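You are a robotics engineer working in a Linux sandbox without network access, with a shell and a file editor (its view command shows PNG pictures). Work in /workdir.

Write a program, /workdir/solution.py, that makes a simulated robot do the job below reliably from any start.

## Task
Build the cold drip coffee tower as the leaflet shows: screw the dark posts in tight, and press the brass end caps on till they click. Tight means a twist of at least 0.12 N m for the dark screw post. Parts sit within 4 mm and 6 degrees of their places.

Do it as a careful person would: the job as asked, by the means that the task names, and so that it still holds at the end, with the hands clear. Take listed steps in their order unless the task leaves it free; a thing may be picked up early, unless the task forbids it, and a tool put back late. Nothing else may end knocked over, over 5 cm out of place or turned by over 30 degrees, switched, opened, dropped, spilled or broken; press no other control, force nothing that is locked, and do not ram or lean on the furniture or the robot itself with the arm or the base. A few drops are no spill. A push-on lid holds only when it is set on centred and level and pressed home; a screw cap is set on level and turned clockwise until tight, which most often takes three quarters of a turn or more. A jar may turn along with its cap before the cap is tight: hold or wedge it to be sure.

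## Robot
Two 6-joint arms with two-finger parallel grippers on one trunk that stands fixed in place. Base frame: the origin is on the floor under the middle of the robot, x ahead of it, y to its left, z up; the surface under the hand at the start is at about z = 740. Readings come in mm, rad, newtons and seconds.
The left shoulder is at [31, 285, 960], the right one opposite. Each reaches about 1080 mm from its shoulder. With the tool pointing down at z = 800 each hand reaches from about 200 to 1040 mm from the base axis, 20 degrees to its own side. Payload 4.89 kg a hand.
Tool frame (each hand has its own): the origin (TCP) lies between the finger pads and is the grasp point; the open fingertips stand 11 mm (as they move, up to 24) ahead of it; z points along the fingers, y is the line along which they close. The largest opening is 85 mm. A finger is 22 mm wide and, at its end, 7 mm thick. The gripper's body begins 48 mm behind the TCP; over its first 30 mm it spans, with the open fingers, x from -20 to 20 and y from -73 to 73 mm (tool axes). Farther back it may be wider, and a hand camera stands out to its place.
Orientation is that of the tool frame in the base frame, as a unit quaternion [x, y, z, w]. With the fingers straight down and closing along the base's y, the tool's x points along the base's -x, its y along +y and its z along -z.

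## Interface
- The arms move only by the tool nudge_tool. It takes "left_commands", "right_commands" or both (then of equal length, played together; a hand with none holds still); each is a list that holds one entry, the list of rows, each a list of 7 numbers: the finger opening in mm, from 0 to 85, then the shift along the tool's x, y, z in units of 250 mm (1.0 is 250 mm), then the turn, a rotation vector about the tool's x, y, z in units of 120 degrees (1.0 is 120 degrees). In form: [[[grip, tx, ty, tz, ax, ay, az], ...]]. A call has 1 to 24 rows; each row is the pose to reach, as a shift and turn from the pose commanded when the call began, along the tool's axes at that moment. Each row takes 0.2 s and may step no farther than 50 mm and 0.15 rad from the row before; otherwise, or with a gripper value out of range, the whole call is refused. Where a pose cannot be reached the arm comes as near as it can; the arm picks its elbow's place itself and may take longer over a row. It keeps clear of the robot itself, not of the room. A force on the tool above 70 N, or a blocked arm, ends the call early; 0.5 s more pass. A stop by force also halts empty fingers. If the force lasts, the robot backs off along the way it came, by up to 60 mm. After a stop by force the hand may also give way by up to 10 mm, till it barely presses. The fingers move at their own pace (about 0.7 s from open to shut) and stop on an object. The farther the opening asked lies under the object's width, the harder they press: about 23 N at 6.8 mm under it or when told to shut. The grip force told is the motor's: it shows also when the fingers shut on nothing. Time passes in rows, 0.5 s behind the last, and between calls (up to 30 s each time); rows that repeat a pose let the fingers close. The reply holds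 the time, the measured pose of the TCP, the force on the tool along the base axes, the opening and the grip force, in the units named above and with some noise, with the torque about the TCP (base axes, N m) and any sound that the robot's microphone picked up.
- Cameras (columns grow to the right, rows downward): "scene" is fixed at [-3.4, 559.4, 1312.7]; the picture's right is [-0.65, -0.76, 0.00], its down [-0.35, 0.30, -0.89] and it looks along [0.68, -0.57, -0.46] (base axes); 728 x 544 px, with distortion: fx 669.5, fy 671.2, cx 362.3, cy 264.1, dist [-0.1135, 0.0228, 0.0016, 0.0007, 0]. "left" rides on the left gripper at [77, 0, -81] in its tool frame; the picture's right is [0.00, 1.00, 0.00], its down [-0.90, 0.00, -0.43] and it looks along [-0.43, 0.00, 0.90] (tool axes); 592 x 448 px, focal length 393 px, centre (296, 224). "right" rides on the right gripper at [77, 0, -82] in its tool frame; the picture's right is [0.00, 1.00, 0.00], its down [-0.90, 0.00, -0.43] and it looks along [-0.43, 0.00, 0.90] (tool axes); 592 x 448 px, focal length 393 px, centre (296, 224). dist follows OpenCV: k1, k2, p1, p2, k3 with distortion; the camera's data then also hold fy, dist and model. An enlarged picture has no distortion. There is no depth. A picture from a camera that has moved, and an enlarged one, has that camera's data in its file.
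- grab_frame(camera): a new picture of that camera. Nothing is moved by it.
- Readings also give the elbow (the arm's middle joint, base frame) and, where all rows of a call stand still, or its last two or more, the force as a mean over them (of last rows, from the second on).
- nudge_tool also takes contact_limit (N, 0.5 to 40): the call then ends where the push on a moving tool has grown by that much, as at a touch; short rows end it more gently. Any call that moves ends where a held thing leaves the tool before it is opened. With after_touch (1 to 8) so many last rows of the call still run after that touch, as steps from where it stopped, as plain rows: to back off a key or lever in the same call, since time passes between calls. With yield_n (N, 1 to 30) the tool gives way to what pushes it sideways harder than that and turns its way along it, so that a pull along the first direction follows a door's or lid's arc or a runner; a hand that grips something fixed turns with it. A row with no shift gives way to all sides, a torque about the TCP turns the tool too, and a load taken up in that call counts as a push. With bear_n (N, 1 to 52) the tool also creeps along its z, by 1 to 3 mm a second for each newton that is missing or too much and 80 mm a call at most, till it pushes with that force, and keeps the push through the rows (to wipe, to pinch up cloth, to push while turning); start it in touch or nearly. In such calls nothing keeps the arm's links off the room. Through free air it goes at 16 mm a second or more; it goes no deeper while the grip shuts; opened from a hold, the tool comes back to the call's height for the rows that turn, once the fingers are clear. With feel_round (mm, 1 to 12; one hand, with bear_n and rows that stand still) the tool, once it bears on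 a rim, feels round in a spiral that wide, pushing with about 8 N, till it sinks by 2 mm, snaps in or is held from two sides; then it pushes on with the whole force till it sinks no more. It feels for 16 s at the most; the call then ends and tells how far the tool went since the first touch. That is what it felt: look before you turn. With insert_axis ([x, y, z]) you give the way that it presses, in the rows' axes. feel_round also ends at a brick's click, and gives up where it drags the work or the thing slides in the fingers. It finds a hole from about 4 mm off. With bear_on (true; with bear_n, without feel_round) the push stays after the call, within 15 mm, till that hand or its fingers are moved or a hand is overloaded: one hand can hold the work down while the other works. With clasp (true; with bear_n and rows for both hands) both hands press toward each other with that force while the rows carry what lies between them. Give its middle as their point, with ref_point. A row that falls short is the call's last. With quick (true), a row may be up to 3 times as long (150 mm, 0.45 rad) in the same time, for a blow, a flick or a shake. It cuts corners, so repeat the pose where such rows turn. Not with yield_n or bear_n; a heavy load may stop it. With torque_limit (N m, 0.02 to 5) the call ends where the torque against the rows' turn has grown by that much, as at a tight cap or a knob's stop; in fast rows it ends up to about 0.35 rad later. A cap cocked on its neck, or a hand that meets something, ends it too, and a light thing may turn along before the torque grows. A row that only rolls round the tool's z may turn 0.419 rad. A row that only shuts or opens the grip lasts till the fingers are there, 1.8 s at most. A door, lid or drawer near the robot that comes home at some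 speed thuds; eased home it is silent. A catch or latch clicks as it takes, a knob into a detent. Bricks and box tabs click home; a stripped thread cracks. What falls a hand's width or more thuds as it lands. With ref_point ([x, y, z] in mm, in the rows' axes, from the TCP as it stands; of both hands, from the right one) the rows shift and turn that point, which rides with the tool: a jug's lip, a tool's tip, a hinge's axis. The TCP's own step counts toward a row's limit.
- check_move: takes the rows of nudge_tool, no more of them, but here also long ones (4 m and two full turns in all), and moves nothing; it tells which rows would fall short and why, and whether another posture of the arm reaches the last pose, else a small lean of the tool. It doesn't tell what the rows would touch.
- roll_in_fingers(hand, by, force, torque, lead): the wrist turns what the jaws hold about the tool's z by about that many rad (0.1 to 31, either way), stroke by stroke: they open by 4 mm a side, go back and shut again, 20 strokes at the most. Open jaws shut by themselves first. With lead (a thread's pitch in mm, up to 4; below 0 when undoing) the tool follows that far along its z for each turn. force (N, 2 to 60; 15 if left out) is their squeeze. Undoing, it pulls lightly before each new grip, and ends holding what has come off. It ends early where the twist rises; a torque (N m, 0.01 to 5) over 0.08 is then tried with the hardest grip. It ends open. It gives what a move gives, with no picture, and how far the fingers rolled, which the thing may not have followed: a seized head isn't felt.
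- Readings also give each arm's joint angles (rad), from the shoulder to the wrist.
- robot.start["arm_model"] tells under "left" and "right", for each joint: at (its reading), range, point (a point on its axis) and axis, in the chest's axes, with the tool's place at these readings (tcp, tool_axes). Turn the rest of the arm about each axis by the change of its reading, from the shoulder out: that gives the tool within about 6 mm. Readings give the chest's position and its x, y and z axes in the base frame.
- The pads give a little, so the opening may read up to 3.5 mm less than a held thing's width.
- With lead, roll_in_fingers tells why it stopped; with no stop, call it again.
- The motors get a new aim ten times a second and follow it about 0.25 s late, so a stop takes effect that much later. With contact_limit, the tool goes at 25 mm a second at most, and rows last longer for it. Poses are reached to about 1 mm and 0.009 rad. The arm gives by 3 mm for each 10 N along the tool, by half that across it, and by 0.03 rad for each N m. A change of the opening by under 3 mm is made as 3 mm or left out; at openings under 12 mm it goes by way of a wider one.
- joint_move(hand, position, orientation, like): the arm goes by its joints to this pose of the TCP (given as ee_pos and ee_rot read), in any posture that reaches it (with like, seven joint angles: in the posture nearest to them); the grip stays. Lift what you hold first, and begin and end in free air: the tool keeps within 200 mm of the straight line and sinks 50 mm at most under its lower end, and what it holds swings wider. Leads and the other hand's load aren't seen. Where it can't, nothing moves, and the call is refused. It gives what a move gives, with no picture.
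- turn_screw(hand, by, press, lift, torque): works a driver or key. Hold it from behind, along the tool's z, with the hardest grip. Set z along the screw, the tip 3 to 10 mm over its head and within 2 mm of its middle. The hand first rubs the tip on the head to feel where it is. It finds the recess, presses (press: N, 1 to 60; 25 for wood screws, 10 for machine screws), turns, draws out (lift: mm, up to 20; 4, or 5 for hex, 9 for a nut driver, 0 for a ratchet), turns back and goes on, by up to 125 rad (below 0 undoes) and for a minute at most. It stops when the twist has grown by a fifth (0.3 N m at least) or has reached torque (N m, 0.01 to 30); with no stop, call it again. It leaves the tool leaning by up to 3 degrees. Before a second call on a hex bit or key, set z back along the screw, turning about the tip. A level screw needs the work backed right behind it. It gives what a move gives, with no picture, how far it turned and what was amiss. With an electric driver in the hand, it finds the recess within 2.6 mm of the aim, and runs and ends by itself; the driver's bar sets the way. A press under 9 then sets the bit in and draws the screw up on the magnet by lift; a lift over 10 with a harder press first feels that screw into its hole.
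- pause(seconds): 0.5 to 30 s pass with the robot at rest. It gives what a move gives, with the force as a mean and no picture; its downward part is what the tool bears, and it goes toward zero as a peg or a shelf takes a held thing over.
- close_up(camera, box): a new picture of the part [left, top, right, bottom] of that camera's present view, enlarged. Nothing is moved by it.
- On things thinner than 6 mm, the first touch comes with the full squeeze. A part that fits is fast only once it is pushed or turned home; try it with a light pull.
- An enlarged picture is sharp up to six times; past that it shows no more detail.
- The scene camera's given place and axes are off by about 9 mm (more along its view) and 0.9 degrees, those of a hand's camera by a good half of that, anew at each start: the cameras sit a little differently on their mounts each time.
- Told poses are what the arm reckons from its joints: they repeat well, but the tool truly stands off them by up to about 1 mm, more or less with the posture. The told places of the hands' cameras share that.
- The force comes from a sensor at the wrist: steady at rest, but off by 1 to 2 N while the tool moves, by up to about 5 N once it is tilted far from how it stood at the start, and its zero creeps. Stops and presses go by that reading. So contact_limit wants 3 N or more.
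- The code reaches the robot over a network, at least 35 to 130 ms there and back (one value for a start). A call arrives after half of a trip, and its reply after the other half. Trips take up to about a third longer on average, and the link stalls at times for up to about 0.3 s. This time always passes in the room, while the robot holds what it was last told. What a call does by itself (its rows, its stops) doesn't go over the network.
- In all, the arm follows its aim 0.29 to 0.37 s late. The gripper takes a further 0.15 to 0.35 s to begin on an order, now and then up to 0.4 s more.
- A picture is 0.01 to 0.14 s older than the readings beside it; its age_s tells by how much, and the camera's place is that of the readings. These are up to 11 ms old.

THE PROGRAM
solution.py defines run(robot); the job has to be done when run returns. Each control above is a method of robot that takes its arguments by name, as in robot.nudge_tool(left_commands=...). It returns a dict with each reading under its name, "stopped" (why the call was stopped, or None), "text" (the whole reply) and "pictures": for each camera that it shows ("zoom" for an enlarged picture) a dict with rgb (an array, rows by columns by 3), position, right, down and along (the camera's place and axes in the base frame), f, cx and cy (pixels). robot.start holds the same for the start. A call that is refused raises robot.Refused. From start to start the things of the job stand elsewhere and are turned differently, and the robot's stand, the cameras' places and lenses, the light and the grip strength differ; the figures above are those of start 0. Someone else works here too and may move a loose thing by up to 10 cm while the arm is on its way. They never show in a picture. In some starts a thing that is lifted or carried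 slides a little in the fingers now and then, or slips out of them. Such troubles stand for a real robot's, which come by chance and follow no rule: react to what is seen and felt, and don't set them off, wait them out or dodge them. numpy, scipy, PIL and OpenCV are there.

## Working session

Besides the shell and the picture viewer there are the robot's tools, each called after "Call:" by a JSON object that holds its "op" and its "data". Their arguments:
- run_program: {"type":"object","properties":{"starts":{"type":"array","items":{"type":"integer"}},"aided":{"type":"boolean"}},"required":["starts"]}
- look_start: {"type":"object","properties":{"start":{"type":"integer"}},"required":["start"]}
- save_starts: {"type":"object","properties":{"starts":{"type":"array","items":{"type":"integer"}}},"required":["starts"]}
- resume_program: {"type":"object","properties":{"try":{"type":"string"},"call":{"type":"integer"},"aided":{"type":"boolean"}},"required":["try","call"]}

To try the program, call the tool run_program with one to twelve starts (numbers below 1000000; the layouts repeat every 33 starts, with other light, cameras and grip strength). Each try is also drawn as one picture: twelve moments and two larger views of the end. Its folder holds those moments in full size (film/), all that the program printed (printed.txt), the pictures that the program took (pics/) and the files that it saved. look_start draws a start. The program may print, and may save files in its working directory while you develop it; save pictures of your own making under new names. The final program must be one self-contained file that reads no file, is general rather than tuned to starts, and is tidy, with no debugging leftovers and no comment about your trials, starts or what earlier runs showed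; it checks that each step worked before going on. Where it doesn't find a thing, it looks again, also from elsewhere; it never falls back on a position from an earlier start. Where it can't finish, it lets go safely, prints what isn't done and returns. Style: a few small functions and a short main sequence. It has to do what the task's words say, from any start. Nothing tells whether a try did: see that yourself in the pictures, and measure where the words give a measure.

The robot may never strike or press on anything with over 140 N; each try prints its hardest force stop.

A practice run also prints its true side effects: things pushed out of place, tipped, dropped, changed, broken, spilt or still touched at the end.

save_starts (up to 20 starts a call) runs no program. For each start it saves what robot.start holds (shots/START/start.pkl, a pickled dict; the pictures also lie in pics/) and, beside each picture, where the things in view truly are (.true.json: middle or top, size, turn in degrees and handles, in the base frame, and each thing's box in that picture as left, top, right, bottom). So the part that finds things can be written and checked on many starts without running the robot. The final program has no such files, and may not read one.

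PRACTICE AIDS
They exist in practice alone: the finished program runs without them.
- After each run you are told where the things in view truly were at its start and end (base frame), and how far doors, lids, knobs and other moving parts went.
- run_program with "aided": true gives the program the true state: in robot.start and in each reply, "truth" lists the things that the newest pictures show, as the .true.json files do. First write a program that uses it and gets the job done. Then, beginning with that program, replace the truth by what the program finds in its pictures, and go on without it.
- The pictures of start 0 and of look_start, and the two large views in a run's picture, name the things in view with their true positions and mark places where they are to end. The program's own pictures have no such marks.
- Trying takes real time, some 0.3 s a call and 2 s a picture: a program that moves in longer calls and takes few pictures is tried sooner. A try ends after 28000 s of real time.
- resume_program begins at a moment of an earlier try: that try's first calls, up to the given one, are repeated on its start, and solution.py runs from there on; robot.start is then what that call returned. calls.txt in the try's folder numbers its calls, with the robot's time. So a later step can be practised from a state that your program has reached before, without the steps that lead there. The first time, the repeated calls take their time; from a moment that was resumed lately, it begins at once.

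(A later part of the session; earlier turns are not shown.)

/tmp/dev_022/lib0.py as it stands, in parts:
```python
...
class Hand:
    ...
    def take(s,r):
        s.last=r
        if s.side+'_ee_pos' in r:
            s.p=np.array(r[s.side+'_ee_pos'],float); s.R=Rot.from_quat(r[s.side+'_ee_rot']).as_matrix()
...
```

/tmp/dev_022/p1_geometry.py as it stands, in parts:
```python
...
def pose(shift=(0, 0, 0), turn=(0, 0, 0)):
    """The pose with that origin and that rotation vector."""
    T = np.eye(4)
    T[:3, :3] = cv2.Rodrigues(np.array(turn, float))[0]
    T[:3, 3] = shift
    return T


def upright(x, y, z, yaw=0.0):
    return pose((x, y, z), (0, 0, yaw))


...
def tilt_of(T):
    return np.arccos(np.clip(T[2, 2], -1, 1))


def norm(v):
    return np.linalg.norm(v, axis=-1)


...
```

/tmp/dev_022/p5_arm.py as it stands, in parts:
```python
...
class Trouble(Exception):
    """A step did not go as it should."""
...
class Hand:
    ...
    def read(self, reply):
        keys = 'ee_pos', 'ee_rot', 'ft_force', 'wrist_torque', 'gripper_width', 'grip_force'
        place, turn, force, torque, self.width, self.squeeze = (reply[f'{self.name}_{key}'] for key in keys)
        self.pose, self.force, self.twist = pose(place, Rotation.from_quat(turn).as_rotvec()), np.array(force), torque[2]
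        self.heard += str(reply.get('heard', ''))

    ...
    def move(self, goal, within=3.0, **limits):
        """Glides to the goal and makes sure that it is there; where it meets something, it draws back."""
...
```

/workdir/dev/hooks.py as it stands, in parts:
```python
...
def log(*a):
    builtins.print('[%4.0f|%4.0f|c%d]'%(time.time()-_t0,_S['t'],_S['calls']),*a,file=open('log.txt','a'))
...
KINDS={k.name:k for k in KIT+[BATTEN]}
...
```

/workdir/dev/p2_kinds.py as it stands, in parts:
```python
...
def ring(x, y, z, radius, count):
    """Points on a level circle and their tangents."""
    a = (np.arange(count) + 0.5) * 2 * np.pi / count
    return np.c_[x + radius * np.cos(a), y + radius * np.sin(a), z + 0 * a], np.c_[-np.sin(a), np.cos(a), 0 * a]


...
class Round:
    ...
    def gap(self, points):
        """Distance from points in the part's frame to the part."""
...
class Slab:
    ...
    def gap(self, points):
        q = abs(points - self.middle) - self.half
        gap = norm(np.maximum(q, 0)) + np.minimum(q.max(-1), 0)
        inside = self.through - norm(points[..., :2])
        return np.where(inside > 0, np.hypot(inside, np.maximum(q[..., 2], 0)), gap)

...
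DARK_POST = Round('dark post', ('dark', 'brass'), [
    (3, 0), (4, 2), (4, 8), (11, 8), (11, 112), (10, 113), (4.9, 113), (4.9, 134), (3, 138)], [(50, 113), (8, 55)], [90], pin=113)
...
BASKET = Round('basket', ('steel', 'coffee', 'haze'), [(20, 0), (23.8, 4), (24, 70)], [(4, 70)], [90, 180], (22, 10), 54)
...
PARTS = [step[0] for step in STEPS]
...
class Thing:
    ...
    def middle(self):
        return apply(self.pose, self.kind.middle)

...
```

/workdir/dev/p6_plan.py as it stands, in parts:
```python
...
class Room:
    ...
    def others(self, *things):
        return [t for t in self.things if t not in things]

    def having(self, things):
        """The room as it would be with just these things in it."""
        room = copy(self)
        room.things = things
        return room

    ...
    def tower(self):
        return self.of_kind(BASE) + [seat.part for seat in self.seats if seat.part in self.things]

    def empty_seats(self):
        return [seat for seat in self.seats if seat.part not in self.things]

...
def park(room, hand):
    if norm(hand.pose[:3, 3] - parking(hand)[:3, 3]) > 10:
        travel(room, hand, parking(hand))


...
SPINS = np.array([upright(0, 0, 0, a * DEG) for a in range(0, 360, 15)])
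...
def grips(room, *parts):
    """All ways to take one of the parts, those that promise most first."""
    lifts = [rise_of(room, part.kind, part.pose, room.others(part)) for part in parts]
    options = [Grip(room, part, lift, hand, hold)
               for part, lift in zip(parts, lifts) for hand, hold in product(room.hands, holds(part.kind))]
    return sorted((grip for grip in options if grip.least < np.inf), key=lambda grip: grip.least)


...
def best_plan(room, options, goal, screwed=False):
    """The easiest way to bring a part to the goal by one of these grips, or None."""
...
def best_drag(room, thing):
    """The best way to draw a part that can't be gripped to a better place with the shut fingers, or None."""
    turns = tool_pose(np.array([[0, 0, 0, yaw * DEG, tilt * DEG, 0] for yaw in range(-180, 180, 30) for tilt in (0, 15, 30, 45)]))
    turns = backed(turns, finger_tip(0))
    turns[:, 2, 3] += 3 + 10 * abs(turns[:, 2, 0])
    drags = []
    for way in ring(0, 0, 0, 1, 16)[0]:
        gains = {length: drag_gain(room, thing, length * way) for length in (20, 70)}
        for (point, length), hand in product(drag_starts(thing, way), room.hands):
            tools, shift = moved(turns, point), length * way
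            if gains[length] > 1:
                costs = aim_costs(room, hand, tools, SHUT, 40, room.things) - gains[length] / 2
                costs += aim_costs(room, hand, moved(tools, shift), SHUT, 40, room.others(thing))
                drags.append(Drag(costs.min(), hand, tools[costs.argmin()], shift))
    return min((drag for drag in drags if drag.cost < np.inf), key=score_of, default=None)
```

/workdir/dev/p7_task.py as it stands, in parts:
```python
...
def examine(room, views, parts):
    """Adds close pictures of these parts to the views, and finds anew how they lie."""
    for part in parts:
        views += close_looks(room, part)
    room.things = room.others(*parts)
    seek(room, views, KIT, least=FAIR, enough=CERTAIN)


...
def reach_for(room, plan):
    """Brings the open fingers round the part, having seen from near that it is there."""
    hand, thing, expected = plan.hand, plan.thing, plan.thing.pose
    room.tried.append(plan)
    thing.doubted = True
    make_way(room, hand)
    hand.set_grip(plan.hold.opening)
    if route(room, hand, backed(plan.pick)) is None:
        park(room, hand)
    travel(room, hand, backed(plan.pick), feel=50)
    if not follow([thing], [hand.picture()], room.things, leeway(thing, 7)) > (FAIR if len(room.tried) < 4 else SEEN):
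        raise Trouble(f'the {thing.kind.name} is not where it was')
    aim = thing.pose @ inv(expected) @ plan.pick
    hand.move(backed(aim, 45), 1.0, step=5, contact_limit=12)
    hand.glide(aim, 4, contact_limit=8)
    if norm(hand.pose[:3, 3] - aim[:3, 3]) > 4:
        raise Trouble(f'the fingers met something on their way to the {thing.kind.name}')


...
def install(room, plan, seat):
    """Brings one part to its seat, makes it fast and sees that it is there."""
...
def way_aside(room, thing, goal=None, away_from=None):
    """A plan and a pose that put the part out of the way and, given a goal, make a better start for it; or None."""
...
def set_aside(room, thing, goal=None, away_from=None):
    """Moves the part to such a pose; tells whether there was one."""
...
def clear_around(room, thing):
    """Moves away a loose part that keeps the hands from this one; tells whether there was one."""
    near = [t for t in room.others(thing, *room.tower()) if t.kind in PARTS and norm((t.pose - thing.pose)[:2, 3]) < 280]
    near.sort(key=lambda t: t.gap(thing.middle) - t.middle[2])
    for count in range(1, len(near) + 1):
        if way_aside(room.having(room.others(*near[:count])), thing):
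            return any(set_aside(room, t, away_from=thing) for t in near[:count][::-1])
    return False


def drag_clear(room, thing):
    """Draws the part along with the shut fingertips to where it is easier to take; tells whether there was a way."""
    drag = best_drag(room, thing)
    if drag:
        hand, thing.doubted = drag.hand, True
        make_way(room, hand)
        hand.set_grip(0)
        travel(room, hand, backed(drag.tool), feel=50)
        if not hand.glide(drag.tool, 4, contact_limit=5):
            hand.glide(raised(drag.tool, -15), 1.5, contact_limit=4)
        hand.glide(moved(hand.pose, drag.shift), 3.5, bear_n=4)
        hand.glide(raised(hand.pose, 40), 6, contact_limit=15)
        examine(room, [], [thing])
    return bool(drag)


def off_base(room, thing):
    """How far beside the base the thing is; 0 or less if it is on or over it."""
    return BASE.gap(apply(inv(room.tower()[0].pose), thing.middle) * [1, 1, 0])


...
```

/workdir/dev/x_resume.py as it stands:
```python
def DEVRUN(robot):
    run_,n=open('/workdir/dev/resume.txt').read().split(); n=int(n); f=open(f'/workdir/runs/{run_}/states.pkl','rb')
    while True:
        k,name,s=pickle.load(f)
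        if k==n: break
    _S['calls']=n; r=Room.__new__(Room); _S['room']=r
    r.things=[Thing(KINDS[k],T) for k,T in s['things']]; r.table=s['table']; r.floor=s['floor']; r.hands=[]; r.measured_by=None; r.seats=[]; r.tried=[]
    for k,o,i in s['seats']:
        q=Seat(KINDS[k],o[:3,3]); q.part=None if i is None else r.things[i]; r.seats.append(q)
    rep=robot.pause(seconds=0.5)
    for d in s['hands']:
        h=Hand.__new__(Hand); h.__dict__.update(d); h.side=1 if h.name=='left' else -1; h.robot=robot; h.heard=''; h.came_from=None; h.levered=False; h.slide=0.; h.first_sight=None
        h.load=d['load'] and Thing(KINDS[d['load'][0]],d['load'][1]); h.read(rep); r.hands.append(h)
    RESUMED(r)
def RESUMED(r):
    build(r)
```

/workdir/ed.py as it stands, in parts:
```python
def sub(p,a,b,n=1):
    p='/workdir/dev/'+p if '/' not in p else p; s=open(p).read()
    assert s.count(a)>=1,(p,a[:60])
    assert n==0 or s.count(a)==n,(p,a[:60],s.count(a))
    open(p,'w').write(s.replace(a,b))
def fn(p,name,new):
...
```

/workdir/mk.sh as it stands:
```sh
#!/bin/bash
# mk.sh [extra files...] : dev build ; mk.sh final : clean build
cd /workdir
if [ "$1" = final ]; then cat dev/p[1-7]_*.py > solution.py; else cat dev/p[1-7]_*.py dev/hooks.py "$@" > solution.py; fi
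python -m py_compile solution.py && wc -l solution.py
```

```bash
cd /workdir && cat > /tmp/e1.py <<'EOF'
import sys; sys.path.insert(0,'/workdir')
from ed import *
sub('p6_plan.py','''    drags = []
    for way in ring(0, 0, 0, 1, 16)[0]:
''','''    drags = []
    for way in (upright(0, 0, 0, np.arctan2(*thing.pose[1::-1, 2])) @ SPINS[::2])[:, :3, 0]:
''')
sub('p7_task.py','''    for count in range(1, len(near) + 1):
        if way_aside(room.having(room.others(*near[:count])), thing):
''','''    for way_out, count in product((way_aside, best_drag), range(1, len(near) + 1)):
        if way_out(room.having(room.others(*near[:count])), thing):
''')
fn('p7_task.py','advance','''def free_up(room, parts, goal):
    """One move that makes one of these parts easier to bring to the goal; tells whether there was one."""
    moves = (lambda part: set_aside(room, part, goal), lambda part: drag_clear(room, part), lambda part: clear_around(room, part))
    return any(move(part) for move in moves for part in parts)


def advance(room, seat):
    """One move towards filling the seat: puts a part in, or lays one where it is easier to take."""
    goal = room.goal(seat)
    loose = [t for t in room.others(*room.tower()) if t.kind is seat.kind]
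    if not loose:
        raise Trouble(f'no {seat.kind.name} is to be found')
    loose = [t for t in loose if norm((t.pose - goal)[:2, 3]) < 25] or [t for t in loose if off_base(room, t) <= 0] or loose
    plan = best_plan(room, grips(room, *loose), goal, seat.kind is DARK_POST)
    if plan:
        awkward = tilt_of(plan.thing.pose) > 1 and (seat.kind is BASKET or len(room.tried) % 4 == 3)
        if not (awkward and set_aside(room, plan.thing, goal)):
            install(room, plan, seat)
    elif not free_up(room, loose, goal):
        raise Trouble(f'the {seat.kind.name} can not be brought to its place')
''')
EOF
python /tmp/e1.py; cat dev/x_resume.py; echo "026_start12 663" > dev/resume.txt; ./mk.sh dev/x_resume.py; grep -a -E "TUMBLE|find (dark|pale|cap|basket|lid|funnel|carafe).* t(8|9|10|5|14)[0-9]\." runs/026_*/log.txt runs/027_*/log.txt | grep -a find | cut -c1-130 | head -40
```

```text
def DEVRUN(robot):
    run_,n=open('/workdir/dev/resume.txt').read().split(); n=int(n); f=open(f'/workdir/runs/{run_}/states.pkl','rb')
    while True:
        k,name,s=pickle.load(f)
        if k==n: break
    _S['calls']=n; r=Room.__new__(Room); _S['room']=r
    r.things=[Thing(KINDS[k],T) for k,T in s['things']]; r.table=s['table']; r.floor=s['floor']; r.hands=[]; r.measured_by=None; r.seats=[]; r.tried=[]
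    for k,o,i in s['seats']:
        q=Seat(KINDS[k],o[:3,3]); q.part=None if i is None else r.things[i]; r.seats.append(q)
    rep=robot.pause(seconds=0.5)
    for d in s['hands']:
        h=Hand.__new__(Hand); h.__dict__.update(d); h.side=1 if h.name=='left' else -1; h.robot=robot; h.heard=''; h.came_from=None; h.levered=False; h.slide=0.; h.first_sight=None
        h.load=d['load'] and Thing(KINDS[d['load'][0]],d['load'][1]); h.read(rep); r.hands.append(h)
    RESUMED(r)
def RESUMED(r):
    build(r)
2031 solution.py
runs/026_start12/log.txt:[1118|1546|c528] find basket (761.3 65.6 766.3 y-68.4 t91.5) 0.59 34.7s
runs/026_start12/log.txt:[1220|1594|c537] find basket (735.2 130.2 765.4 y112.3 t90.4) 0.59 34.5s
runs/026_start16/log.txt:[ 980|1459|c475] find basket (1093.1 -564.7 759.8 y-92.4 t86.0) 0.61 30.2s
runs/026_start16/log.txt:[1110|1497|c481] find basket (1074.8 -567.7 759.1 y-89.7 t82.6) 0.73 34.2s
runs/026_start16/log.txt:[1583|2036|c745] find basket (1090.6 -568.1 759.0 y-91.8 t82.4) 0.71 4.8s
runs/026_start16/log.txt:[1670|2053|c751] find basket (1044.3 -567.9 757.8 y-90.6 t82.4) 0.78 34.2s
runs/026_start16/log.txt:[1760|2092|c759] find basket (1008.8 -565.2 786.3 y92.3 t91.1) 0.61 34.3s
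runs/026_start16/log.txt:[1859|2132|c767] find basket (1058.5 -565.7 769.0 y-95.1 t83.1) 0.64 36.5s
runs/026_start18/log.txt:[1321|1723|c588] find basket (1068.3 -560.8 789.9 y-87.6 t82.3) 0.66 25.6s
runs/026_start21/log.txt:[ 981|1490|c496] find funnel (714.2 -54.2 743.4 y98.3 t51.6) 0.85 9.8s
runs/026_start21/log.txt:[1026|1519|c503] find funnel (714.0 -54.5 744.1 y98.8 t51.9) 0.91 11.0s
runs/026_start21/log.txt:[1173|1684|c583] find basket (949.6 -236.4 764.6 y-30.2 t89.4) 0.77 7.6s
runs/026_start21/log.txt:[1274|1723|c597] find basket (949.7 -236.4 764.3 y153.6 t90.0) 0.69 40.6s
runs/026_start21/log.txt:[1410|1905|c672] find basket (951.2 -234.6 765.0 y-28.6 t89.6) 0.76 6.9s
runs/026_start21/log.txt:[1473|1941|c685] find basket (951.7 -234.7 764.7 y-21.2 t89.9) 0.68 36.4s
runs/026_start21/log.txt:[1564|2038|c716] find basket (618.5 -95.1 761.1 y1.3 t88.6) 0.46 21.5s
runs/026_start21/log.txt:[1900|2294|c813] find basket (617.3 -89.1 765.8 y180.0 t92.6) 0.57 39.6s
runs/026_start21/log.txt:[2001|2341|c822] find basket (617.6 -88.8 763.3 y-177.0 t90.2) 0.47 40.2s
runs/026_start21/log.txt:[2231|2519|c889] find basket (679.3 -80.7 764.6 y177.1 t89.5) 0.47 37.9s
runs/026_start21/log.txt:[2284|2566|c898] find basket (608.6 -81.0 763.7 y-179.9 t90.6) 0.48 36.8s
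runs/026_start21/log.txt:[2638|2990|c1045] find basket (1168.9 27.6 763.4 y87.6 t89.4) 0.88 5.1s
runs/026_start21/log.txt:[2645|3000|c1046] find basket (1168.9 27.6 763.4 y87.6 t89.4) 0.88 5.1s
runs/026_start26/log.txt:[ 770|1140|c329] find carafe (757.5 -489.9 773.2 y26.3 t90.1) 0.83 7.0s
runs/026_start26/log.txt:[ 789|1167|c338] find carafe (757.8 -491.0 772.8 y43.0 t90.3) 0.84 7.9s
runs/026_start26/log.txt:[1239|1578|c505] find basket (641.7 -279.7 761.0 y89.0 t86.7) 0.63 37.8s
runs/026_start26/log.txt:[1334|1624|c514] find basket (1056.9 -525.7 767.6 y-86.7 t80.8) 0.69 35.2s
runs/026_start26/log.txt:[1403|1663|c520] find basket (1057.8 -523.8 758.3 y-84.8 t82.4) 0.65 35.5s
runs/026_start26/log.txt:[1660|1809|c571] find basket (641.8 -279.6 761.3 y89.7 t86.6) 0.60 36.5s
runs/026_start26/log.txt:[1745|1856|c580] find basket (1059.8 -523.8 759.6 y-85.9 t81.1) 0.71 37.4s
runs/026_start26/log.txt:[1850|1891|c584] find basket (1034.9 -524.7 754.4 y-85.2 t82.7) 0.64 40.9s
runs/026_start26/log.txt:[2088|2038|c635] find basket (641.5 -279.4 761.2 y89.2 t86.6) 0.61 35.4s
runs/026_start26/log.txt:[2256|2120|c648] find basket (1055.7 -524.3 759.2 y-84.1 t82.6) 0.64 35.0s
runs/026_start26/log.txt:[2357|2222|c692] find basket (641.7 -279.3 761.7 y89.7 t85.9) 0.61 33.6s
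runs/026_start26/log.txt:[2587|2440|c762] find basket (642.0 -279.6 761.3 y89.6 t86.5) 0.61 30.9s
runs/026_start26/log.txt:[2635|2487|c771] find basket (1059.5 -524.8 760.8 y-88.5 t82.7) 0.68 31.5s
runs/026_start26/log.txt:[2679|2523|c775] find basket (1036.9 -524.6 754.3 y-84.7 t82.1) 0.64 33.2s
runs/026_start26/log.txt:[2809|2671|c826] find basket (641.7 -279.4 761.2 y89.5 t86.5) 0.62 31.4s
runs/026_start26/log.txt:[2860|2718|c835] find basket (1062.4 -524.2 757.9 y-80.2 t83.3) 0.62 34.8s
runs/026_start26/log.txt:[2904|2754|c839] find basket (1019.5 -526.0 754.1 y-88.6 t82.8) 0.64 34.6s
runs/026_start26/log.txt:[3091|2964|c908] find basket (641.2 -279.6 760.3 y89.4 t85.6) 0.59 35.0s
```

```bash
cd /workdir && python - <<'EOF'
s=open('dev/x_resume.py').read()
s=s.replace("run_,n=open('/workdir/dev/resume.txt').read().split(); n=int(n)","run_,n,*more=open('/workdir/dev/resume.txt').read().split(); n=int(n)")
s=s.replace("    RESUMED(r)\n","""    if more and more[0]!='all': r.seats=r.seats[:r.seats.index(r.empty_seats()[0])+int(more[0])]
    if more[1:]:
        kind=KINDS[more[1].replace('_',' ')]
        for _ in range(int(more[2])): log('DRAG',drag_clear(r,max(r.others(*r.tower()),key=lambda t:(t.kind is kind,tilt_of(t.pose)))))
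        return
    RESUMED(r)
""")
open('dev/x_resume.py','w').write(s)
EOF
echo "026_start12 663 1" > dev/resume.txt; ./mk.sh dev/x_resume.py
```

```text
2036 solution.py
```

Call:
{"op": "resume_program", "data": {"try": "026_start12", "call": 663, "aided": true}}

```text
start 12: the program ran to its end; ended at 2116 s after 74 calls; force stops 0; side effects: none; picture: runs/028_start12/film.png
truly, at the start (base frame, mm): drip tower base middle [655.0, -73.0, 750.0], turned -174.0 degrees; pale long post middle [895.0, 255.0, 838.0], turned -76.0 degrees; pale long post middle [908.0, 201.0, 838.0], turned -76.0 degrees; pale long post middle [922.0, 146.0, 838.0], turned -76.0 degrees; pale long post middle [935.0, 92.0, 838.0], turned -76.0 degrees; tower plate middle [637.0, 180.0, 759.0], turned -90.0 degrees; tower plate middle [619.0, -297.0, 759.0], turned -84.0 degrees; coffee carafe middle [911.0, -236.0, 778.0], turned -14.0 degrees; glass funnel middle [824.0, -72.0, 783.0], turned 135.0 degrees; coffee basket middle [876.0, -397.0, 775.0], turned -141.0 degrees; drip screen middle [889.0, -319.0, 751.0], turned -17.0 degrees; water globe middle [775.0, -325.0, 811.0], turned -92.0 degrees; globe lid middle [708.0, -471.0, 757.0], turned 40.0 degrees; dark screw post middle [837.0, 241.0, 821.0], turned -76.0 degrees; brass end cap middle [610.0, 334.0, 752.0], turned -56.0 degrees; dark screw post middle [850.0, 186.0, 821.0], turned -76.0 degrees
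truly, at the end (base frame, mm): drip tower base middle [654.0, -74.0, 750.0], turned -175.0 degrees; pale long post middle [895.0, 255.0, 838.0], turned -76.0 degrees; pale long post middle [908.0, 201.0, 838.0], turned -76.0 degrees; pale long post middle [922.0, 146.0, 838.0], turned -76.0 degrees; pale long post middle [935.0, 92.0, 838.0], turned -76.0 degrees; tower plate middle [654.0, -74.0, 870.0], turned -176.0 degrees; tower plate middle [619.0, -297.0, 759.0], turned -84.0 degrees; coffee carafe middle [653.0, -75.0, 794.0], turned -8.0 degrees; glass funnel middle [656.0, -74.0, 888.0], turned 143.0 degrees; coffee basket middle [656.0, -75.0, 914.0], turned -128.0 degrees; drip screen middle [656.0, -74.0, 951.0], turned 2.0 degrees; water globe middle [632.0, 449.0, 803.0], turned -30.0 degrees; globe lid middle [708.0, -471.0, 757.0], turned 40.0 degrees; dark screw post middle [730.0, -113.0, 821.0], turned -20.0 degrees; brass end cap middle [610.0, 334.0, 752.0], turned -56.0 degrees; dark screw post middle [722.0, -23.0, 821.0], turned -54.0 degrees
```

```bash
cd /workdir && grep -a -v -E "picture|NONE|follow base" runs/028_start12/log.txt | grep -a -A30 best_drag | cut -c1-200 | head -44
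```

```text
[ 818|1898|c663] best_drag screen(825.9 -291.7 740.0 y0.0 t0.0) cost -3.4 right (846.6 -295.9 776.8 y120 t30) [20.  0.  0.] 2.6s
[ 822|1898|c663] best_plan globe cost 5.1 right w54 hc2.0 from (774.3 -324.3 748.0 y88.1 t0.0) pick (768.0 -324.1 876.6 y-2 t60) lift 85 place (628.9 444.6 868.6 y60 t60) drop 45 stroke 0.0 2.9s
[ 829|1929|c664]   play r 1  (828.9 -290.3 865.5 y35 t-10) err [0. 0. 0.] g67 w66.7 sq0 [0.3, -1.1, 0.9] tw -0.07  
[ 830|1931|c665]   play r 4  (828.7 -290.0 941.2 y35 t-10) err [-0.2  0.3 -0.4] g67 w67.2 sq0 [0.3, -1.0, 0.6] tw -0.06  
[ 831|1934|c666]   play r 14  (707.7 -321.7 942.6 y-2 t60) err [0.3 0.4 1. ] g67 w67.2 sq0 [2.9, 1.9, 1.6] tw -0.28  
[ 832|1936|c667]   play r 3  (708.1 -322.5 941.0 y-2 t60) err [ 0.7 -0.4 -0.6] g67 w66.7 sq0 [3.0, 1.4, 1.5] tw -0.25  
[ 832|1938|c668]   play r 8 {'contact_limit': 12} (707.1 -322.4 911.5 y-2 t60) err [-0.3 -0.3 -0.1] g67 w66.7 sq0 [2.9, 1.5, 1.5] tw -0.23  
[ 833|1938|c669]  follow globe 1 views 1 score 0.68 moved [ 2.  -0.4  0. ] [ 0.  0. -0.] (776.3 -324.7 748.0 y88.1 t0.0) TRUE[-1.3 -0.3  0. ] t0
[ 834|1940|c670]   play r 8 {'contact_limit': 12} (731.2 -323.2 899.7 y-2 t60) err [ 0.2 -0.   0.6] g67 w66.7 sq0 [3.1, 1.2, 1.7] tw -0.21  
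[ 835|1944|c671]   play r 14 {'contact_limit': 8} (769.8 -324.5 876.6 y-1 t60) err [-0.2 -0.  -0. ] g67 w66.7 sq0 [3.2, 1.4, 1.7] tw -0.22  
[ 836|1946|c672]   play r 1  (769.8 -324.6 876.7 y-2 t60) err [ 0.  -0.1  0.1] g50 w54.1 sq16 [3.2, 1.5, 1.5] tw -0.24  
[ 838|1950|c674]   play r 17  (770.1 -324.1 961.4 y-2 t60) err [ 0.3  0.5 -0.3] g50 w54.1 sq16 [3.4, 1.2, -0.1] tw -0.21  
[ 844|1955|c675]   play r 8  (701.8 -322.0 1000.6 y-2 t60) err [-0.4  0.1  0.4] g50 w54.1 sq16 [3.3, 2.3, -0.3] tw -0.35  
[ 845|1958|c676]   play r 11  (588.2 -324.5 1035.8 y-2 t60) err [-0.3 -0.4 -0.2] g50 w54.1 sq16 [3.3, 1.5, 0.1] tw -0.25  
[ 847|1962|c677]   play r 18  (706.9 -140.3 1056.3 y24 t60) err [-0.3  0.8 -0. ] g50 w54.1 sq16 [3.2, 3.5, -0.6] tw -0.27  
[ 850|1967|c678]   play r 18  (826.0 42.3 1076.0 y49 t59) err [-0.2 -0.1 -0.9] g50 w54.1 sq16 [3.0, 5.1, -1.5] tw -0.16  
[ 852|1971|c679]   play r 19  (717.7 227.8 1005.4 y54 t60) err [-1.  -0.5  0.5] g50 w54.1 sq16 [3.3, 5.4, -1.4] tw -0.07  
[ 855|1976|c680]   play r 19  (611.8 413.7 933.9 y61 t60) err [ 0.4 -0.6  0.1] g50 w54.1 sq16 [3.4, 5.3, -1.4] tw 0.03  
[ 856|1977|c681]   play r 5  (628.4 444.8 913.4 y60 t60) err [-0.5  0.2 -0.2] g50 w54.1 sq16 [3.4, 5.3, -1.4] tw 0.05  
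[ 857|1977|c682] inspect_load globe slid 0.0 nominal TRUE[-0.7 -1.4 -0.9] t1 
[ 857|1979|c683]   play r 3  (628.3 444.9 913.4 y60 t60) err [-0.6  0.3 -0.2] g50 w54.1 sq16 [3.3, 5.5, -1.6] tw 0.03  
[ 859|1983|c684]   play r 16 {'contact_limit': 6} (629.4 444.7 874.0 y60 t60) err [0.5 0.1 0.4] g50 w54.1 sq16 [3.2, 5.3, -1.4] tw 0.0  
[ 861|1986|c685]   play r 15 {'contact_limit': 5} (629.2 444.2 868.9 y60 t60) err [ 0.3 -0.4 10.3] g50 w54.1 sq16 [3.7, 5.8, 0.0] tw 0.02  ose now lies on the row's line, as far along as the tool got
[ 861|1986|c685] lower high 0.3 
[ 862|1987|c686]   play r 1  (629.2 444.1 868.9 y60 t60) err [ 0.  -0.1  0. ] g67 w67.2 sq0 [3.2, 5.4, -0.6] tw 0.01  
[ 863|1991|c687]   play r 11 {'contact_limit': 15} (599.1 391.6 904.2 y60 t60) err [0.3 0.1 0.6] g67 w67.2 sq0 [2.8, 5.6, -0.3] tw -0.06  
[ 864|1994|c688]   play r 14  (524.2 -29.1 1027.4 y30 t30) err [-0.3  0.1  0.3] g67 w67.2 sq0 [1.9, 1.6, 0.1] tw -0.06  
[ 865|1998|c689]   play r 14  (447.8 -448.8 1151.5 y-0 t0) err [-2.2  1.2  1.5] g67 w67.2 sq0 [0.3, -0.4, 0.7] tw -0.03  
[ 866|2001|c690]   play l 14  (631.5 457.9 965.9 y-75 t-10) err [ 0.2 -0.2  0.5] g85 w85.1 sq0 [-0.7, -0.2, -0.6] tw -0.01  
[ 868|2005|c692]   play l 13  (624.2 450.4 965.3 y0 t-10) err [-0.1 -0.2 -0.1] g85 w85.1 sq0 [-0.5, -0.4, -0.8] tw 0.0  
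[ 869|2008|c694]   play l 13  (629.2 442.0 964.8 y75 t-10) err [-0.5  0.1 -0.6] g85 w85.1 sq0 [-0.5, 0.5, -1.5] tw 0.03  
--
[ 880|2008|c695] best_drag screen(825.9 -291.7 740.0 y0.0 t0.0) cost -3.4 right (846.6 -295.9 776.8 y120 t30) [20.  0.  0.] 2.8s
[ 884|2022|c696]   play l 13  (450.3 450.7 1149.3 y0 t0) err [ 0.3  0.7 -0.7] g85 w85.1 sq0 [0.1, 0.1, -0.6] tw 0.0  
[ 885|2024|c697]   play r 1  (447.9 -448.7 1151.4 y-0 t0) err [ 0.1  0.1 -0.1] g0 w0.0 sq22 [0.1, -0.9, 0.9] tw -0.03  
[ 886|2029|c698]   play r 19  (825.1 -337.9 867.2 y109 t27) err [-0.2 -0.2  0.5] g0 w0.0 sq21 [1.1, 1.8, 0.6] tw 0.1  
[ 887|2032|c699]   play r 13 {'contact_limit': 12} (863.9 -326.8 837.2 y120 t30) err [-0.2 -0.5 -0.2] g0 w0.0 sq22 [0.2, 2.2, 0.1] tw 0.08  
[ 889|2037|c700]   play r 20 {'contact_limit': 5} (847.3 -295.1 776.3 y120 t30) err [ 0.7  0.8 -0.5] g0 w0.0 sq22 [0.6, 1.6, 0.3] tw 0.09  
[ 891|2039|c701]   play r 12 {'contact_limit': 4} (846.6 -295.8 769.5 y120 t30) err [-0.   0.1  7.7] g0 w0.0 sq22 [1.5, 2.5, 1.3] tw 0.17  ose now lies on the row's line, as far along as the tool got
[ 892|2041|c702]   play r 8 {'bear_n': 4} (865.2 -294.1 766.5 y120 t30) err [-1.4  1.7 -3. ] g0 w0.0 sq21 [-1.1, 0.8, 3.9] tw 0.11  
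[ 893|2044|c703]   play r 9 {'contact_limit': 15} (865.8 -293.7 804.9 y120 t30) err [ 0.6  0.4 -1.6] g0 w0.0 sq22 [0.8, 2.2, 0.1] tw 0.12  
[ 894|2046|c704]   play r 1  (865.8 -293.7 804.5 y120 t30) err [ 0.   0.  -0.4] g85 w85.1 sq0 [0.5, 2.3, 0.2] tw 0.11  
[ 894|2048|c705]   play r 4  (865.9 -294.0 865.4 y120 t30) err [ 0.1 -0.3  0.1] g85 w85.1 sq0 [1.1, 2.2, 0.1] tw 0.14  
[ 895|2052|c706]   play r 17  (845.3 -294.0 865.7 y23 t10) err [-0.8  0.7  0.4] g85 w85.1 sq0 [0.5, -0.3, 0.7] tw 0.0  
```

```bash
cd /workdir && cat > /tmp/e1.py <<'EOF'
import sys; sys.path.insert(0,'/workdir')
from ed import *
fn('p7_task.py','clear_around','''def clear_around(room, thing, way_out):
    """Moves away a loose part without which there would be such a way out for this one; tells whether there was one."""
    near = [t for t in room.others(thing, *room.tower()) if t.kind in PARTS and norm((t.pose - thing.pose)[:2, 3]) < 280]
    near.sort(key=lambda t: t.gap(thing.middle) - t.middle[2])
    for count in range(1, len(near) + 1):
        if way_out(room.having(room.others(*near[:count])), thing):
            return any(set_aside(room, t, away_from=thing) for t in near[:count][::-1])
    return False
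''')
fn('p7_task.py','free_up','''def free_up(room, parts, goal):
    """One move that makes one of these parts easier to bring to the goal; tells whether there was one."""
    moves = [(set_aside, goal), (clear_around, way_aside), (drag_clear,), (clear_around, best_drag)]
    return any(move(room, part, *more) for move, *more in moves for part in parts)
''')
sub('p7_task.py','''        examine(room, [], [thing])
    return bool(drag)''','''        park(room, hand)
        examine(room, [], [thing])
    return bool(drag)''')
EOF
python /tmp/e1.py; grep -a -E "find dark" runs/027_start207/log.txt | tail -5 | cut -c1-120; echo "026_start21 597 1 basket 3" > dev/resume.txt; ./mk.sh dev/x_resume.py
```

```text
[ 379| 268|c117] find dark post (920.1 60.8 771.1 y163.0 t90.3) 0.77 13.1s
[ 449| 300|c128] find dark post (920.2 60.9 770.7 y163.0 t90.1) 0.77 42.4s
[ 502| 396|c158] find dark post (685.7 59.7 750.6 y-179.9 t89.9) 0.84 3.9s
[1254|1882|c633] find dark post (823.6 91.7 752.0 y13.0 t0.0) 0.64 1.1s
[1382|1899|c639] find dark post (823.5 91.5 752.0 y13.0 t0.0) 0.57 52.6s
2037 solution.py
```

Call:
{"op": "resume_program", "data": {"try": "026_start21", "call": 597, "aided": true}}

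```text
start 21: the program ran to its end; ended at 1839 s after 46 calls; force stops 0; side effects: none; picture: runs/029_start21/film.png
truly, at the start (base frame, mm): drip tower base middle [893.0, -40.0, 750.0], turned -4.0 degrees; pale long post middle [898.0, 264.0, 838.0], turned -89.0 degrees; pale long post middle [899.0, 208.0, 838.0], turned -89.0 degrees; pale long post middle [900.0, 152.0, 838.0], turned -89.0 degrees; pale long post middle [901.0, 96.0, 838.0], turned -89.0 degrees; tower plate middle [707.0, 166.0, 759.0], turned -76.0 degrees; tower plate middle [708.0, -264.0, 759.0], turned -76.0 degrees; coffee carafe middle [866.0, -478.0, 778.0], turned -120.0 degrees; glass funnel middle [718.0, -67.0, 783.0], turned -3.0 degrees; coffee basket middle [998.0, -218.0, 775.0], turned 81.0 degrees; drip screen middle [1004.0, -373.0, 751.0], turned 168.0 degrees; water globe middle [879.0, -284.0, 811.0], turned -98.0 degrees; globe lid middle [690.0, -489.0, 757.0], turned -68.0 degrees; dark screw post middle [838.0, 262.0, 821.0], turned -89.0 degrees; brass end cap middle [632.0, 377.0, 752.0], turned -84.0 degrees; dark screw post middle [839.0, 207.0, 821.0], turned -89.0 degrees
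truly, at the end (base frame, mm): drip tower base middle [890.0, -40.0, 750.0], turned -5.0 degrees; pale long post middle [898.0, 264.0, 838.0], turned -89.0 degrees; pale long post middle [899.0, 208.0, 838.0], turned -89.0 degrees; pale long post middle [900.0, 152.0, 838.0], turned -89.0 degrees; pale long post middle [901.0, 96.0, 838.0], turned -89.0 degrees; tower plate middle [707.0, 166.0, 759.0], turned -76.0 degrees; tower plate middle [890.0, -40.0, 870.0], turned -4.0 degrees; coffee carafe middle [891.0, -39.0, 794.0], turned -96.0 degrees; glass funnel middle [890.0, -39.0, 888.0], turned -60.0 degrees; coffee basket middle [983.0, -272.0, 764.0], turned -118.0 degrees; drip screen middle [1004.0, -373.0, 751.0], turned 168.0 degrees; water globe middle [879.0, -284.0, 811.0], turned -98.0 degrees; globe lid middle [690.0, -489.0, 757.0], turned -68.0 degrees; dark screw post middle [815.0, -79.0, 821.0], turned -50.0 degrees; brass end cap middle [632.0, 377.0, 752.0], turned -84.0 degrees; dark screw post middle [822.0, 11.0, 821.0], turned -86.0 degrees
```

```bash
cd /workdir && grep -a -E "drag|DRAG|find|bear_n|limit': [45]|Trouble|Error" runs/029_start21/log.txt | cut -c1-200 | head -44
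```

```text
[ 703|1724|c597] best_drag basket(949.6 -236.4 764.6 y-30.2 t89.4) cost 3.8 right (986.6 -256.2 817.8 y-30 t15) [-10. -18.   0.] 
[ 707|1736|c601]   play r 20 {'contact_limit': 5} (987.2 -256.4 817.6 y-30 t15) err [ 0.6 -0.2 -0.2] g0 w0.0 sq25 [-0.4, 0.5, -0.8] tw 0.01  
[ 708|1738|c602]   play r 12 {'contact_limit': 4} (986.7 -256.4 811.6 y-30 t15) err [ 0.1 -0.2  8.8] g0 w0.0 sq24 [-0.2, -0.2, -0.2] tw 0.03  ose now lies on the row's line, as far along as the tool g
[ 710|1740|c603]   play r 8 {'bear_n': 4} (977.9 -275.1 810.4 y-30 t15) err [ 0.7 -1.1 -1.2] g0 w0.0 sq24 [-0.7, 0.3, 1.4] tw -0.01  
[ 742|1773|c620] find basket (946.5 -244.1 763.8 y-32.0 t89.9) 0.66 18.7s
[ 742|1773|c620] DRAG True
[ 742|1773|c620] best_drag basket(946.5 -244.1 763.8 y-32.0 t89.9) cost 1.9 right (985.8 -272.3 816.6 y60 t15) [  1. -20.   0.] 
[ 750|1803|c624]   play r 20 {'contact_limit': 5} (986.3 -271.8 817.1 y60 t15) err [0.5 0.5 0.5] g0 w0.0 sq22 [-1.0, 0.1, -0.1] tw -0.06  
[ 751|1806|c625]   play r 13 {'contact_limit': 4} (985.9 -272.3 810.1 y60 t15) err [0.1 0.  8.5] g0 w0.0 sq22 [-0.5, -0.5, 0.6] tw -0.04  ose now lies on the row's line, as far along as the tool got
[ 753|1808|c626]   play r 8 {'bear_n': 4} (987.2 -290.8 807.7 y60 t15) err [ 0.7  1.5 -2.4] g0 w0.0 sq20 [-2.0, 0.3, 3.4] tw -0.05  
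[ 784|1839|c642] find basket (951.5 -255.4 763.8 y152.9 t90.1) 0.66 18.5s
[ 784|1839|c642] DRAG True
[ 784|1839|c642] best_drag basket(951.5 -255.4 763.8 y152.9 t90.1) NONE 
[ 784|1839|c642] DRAG False
```

```bash
cd /workdir && ./mk.sh && cp -r dev /tmp/dev_030
```

```text
2016 solution.py
```

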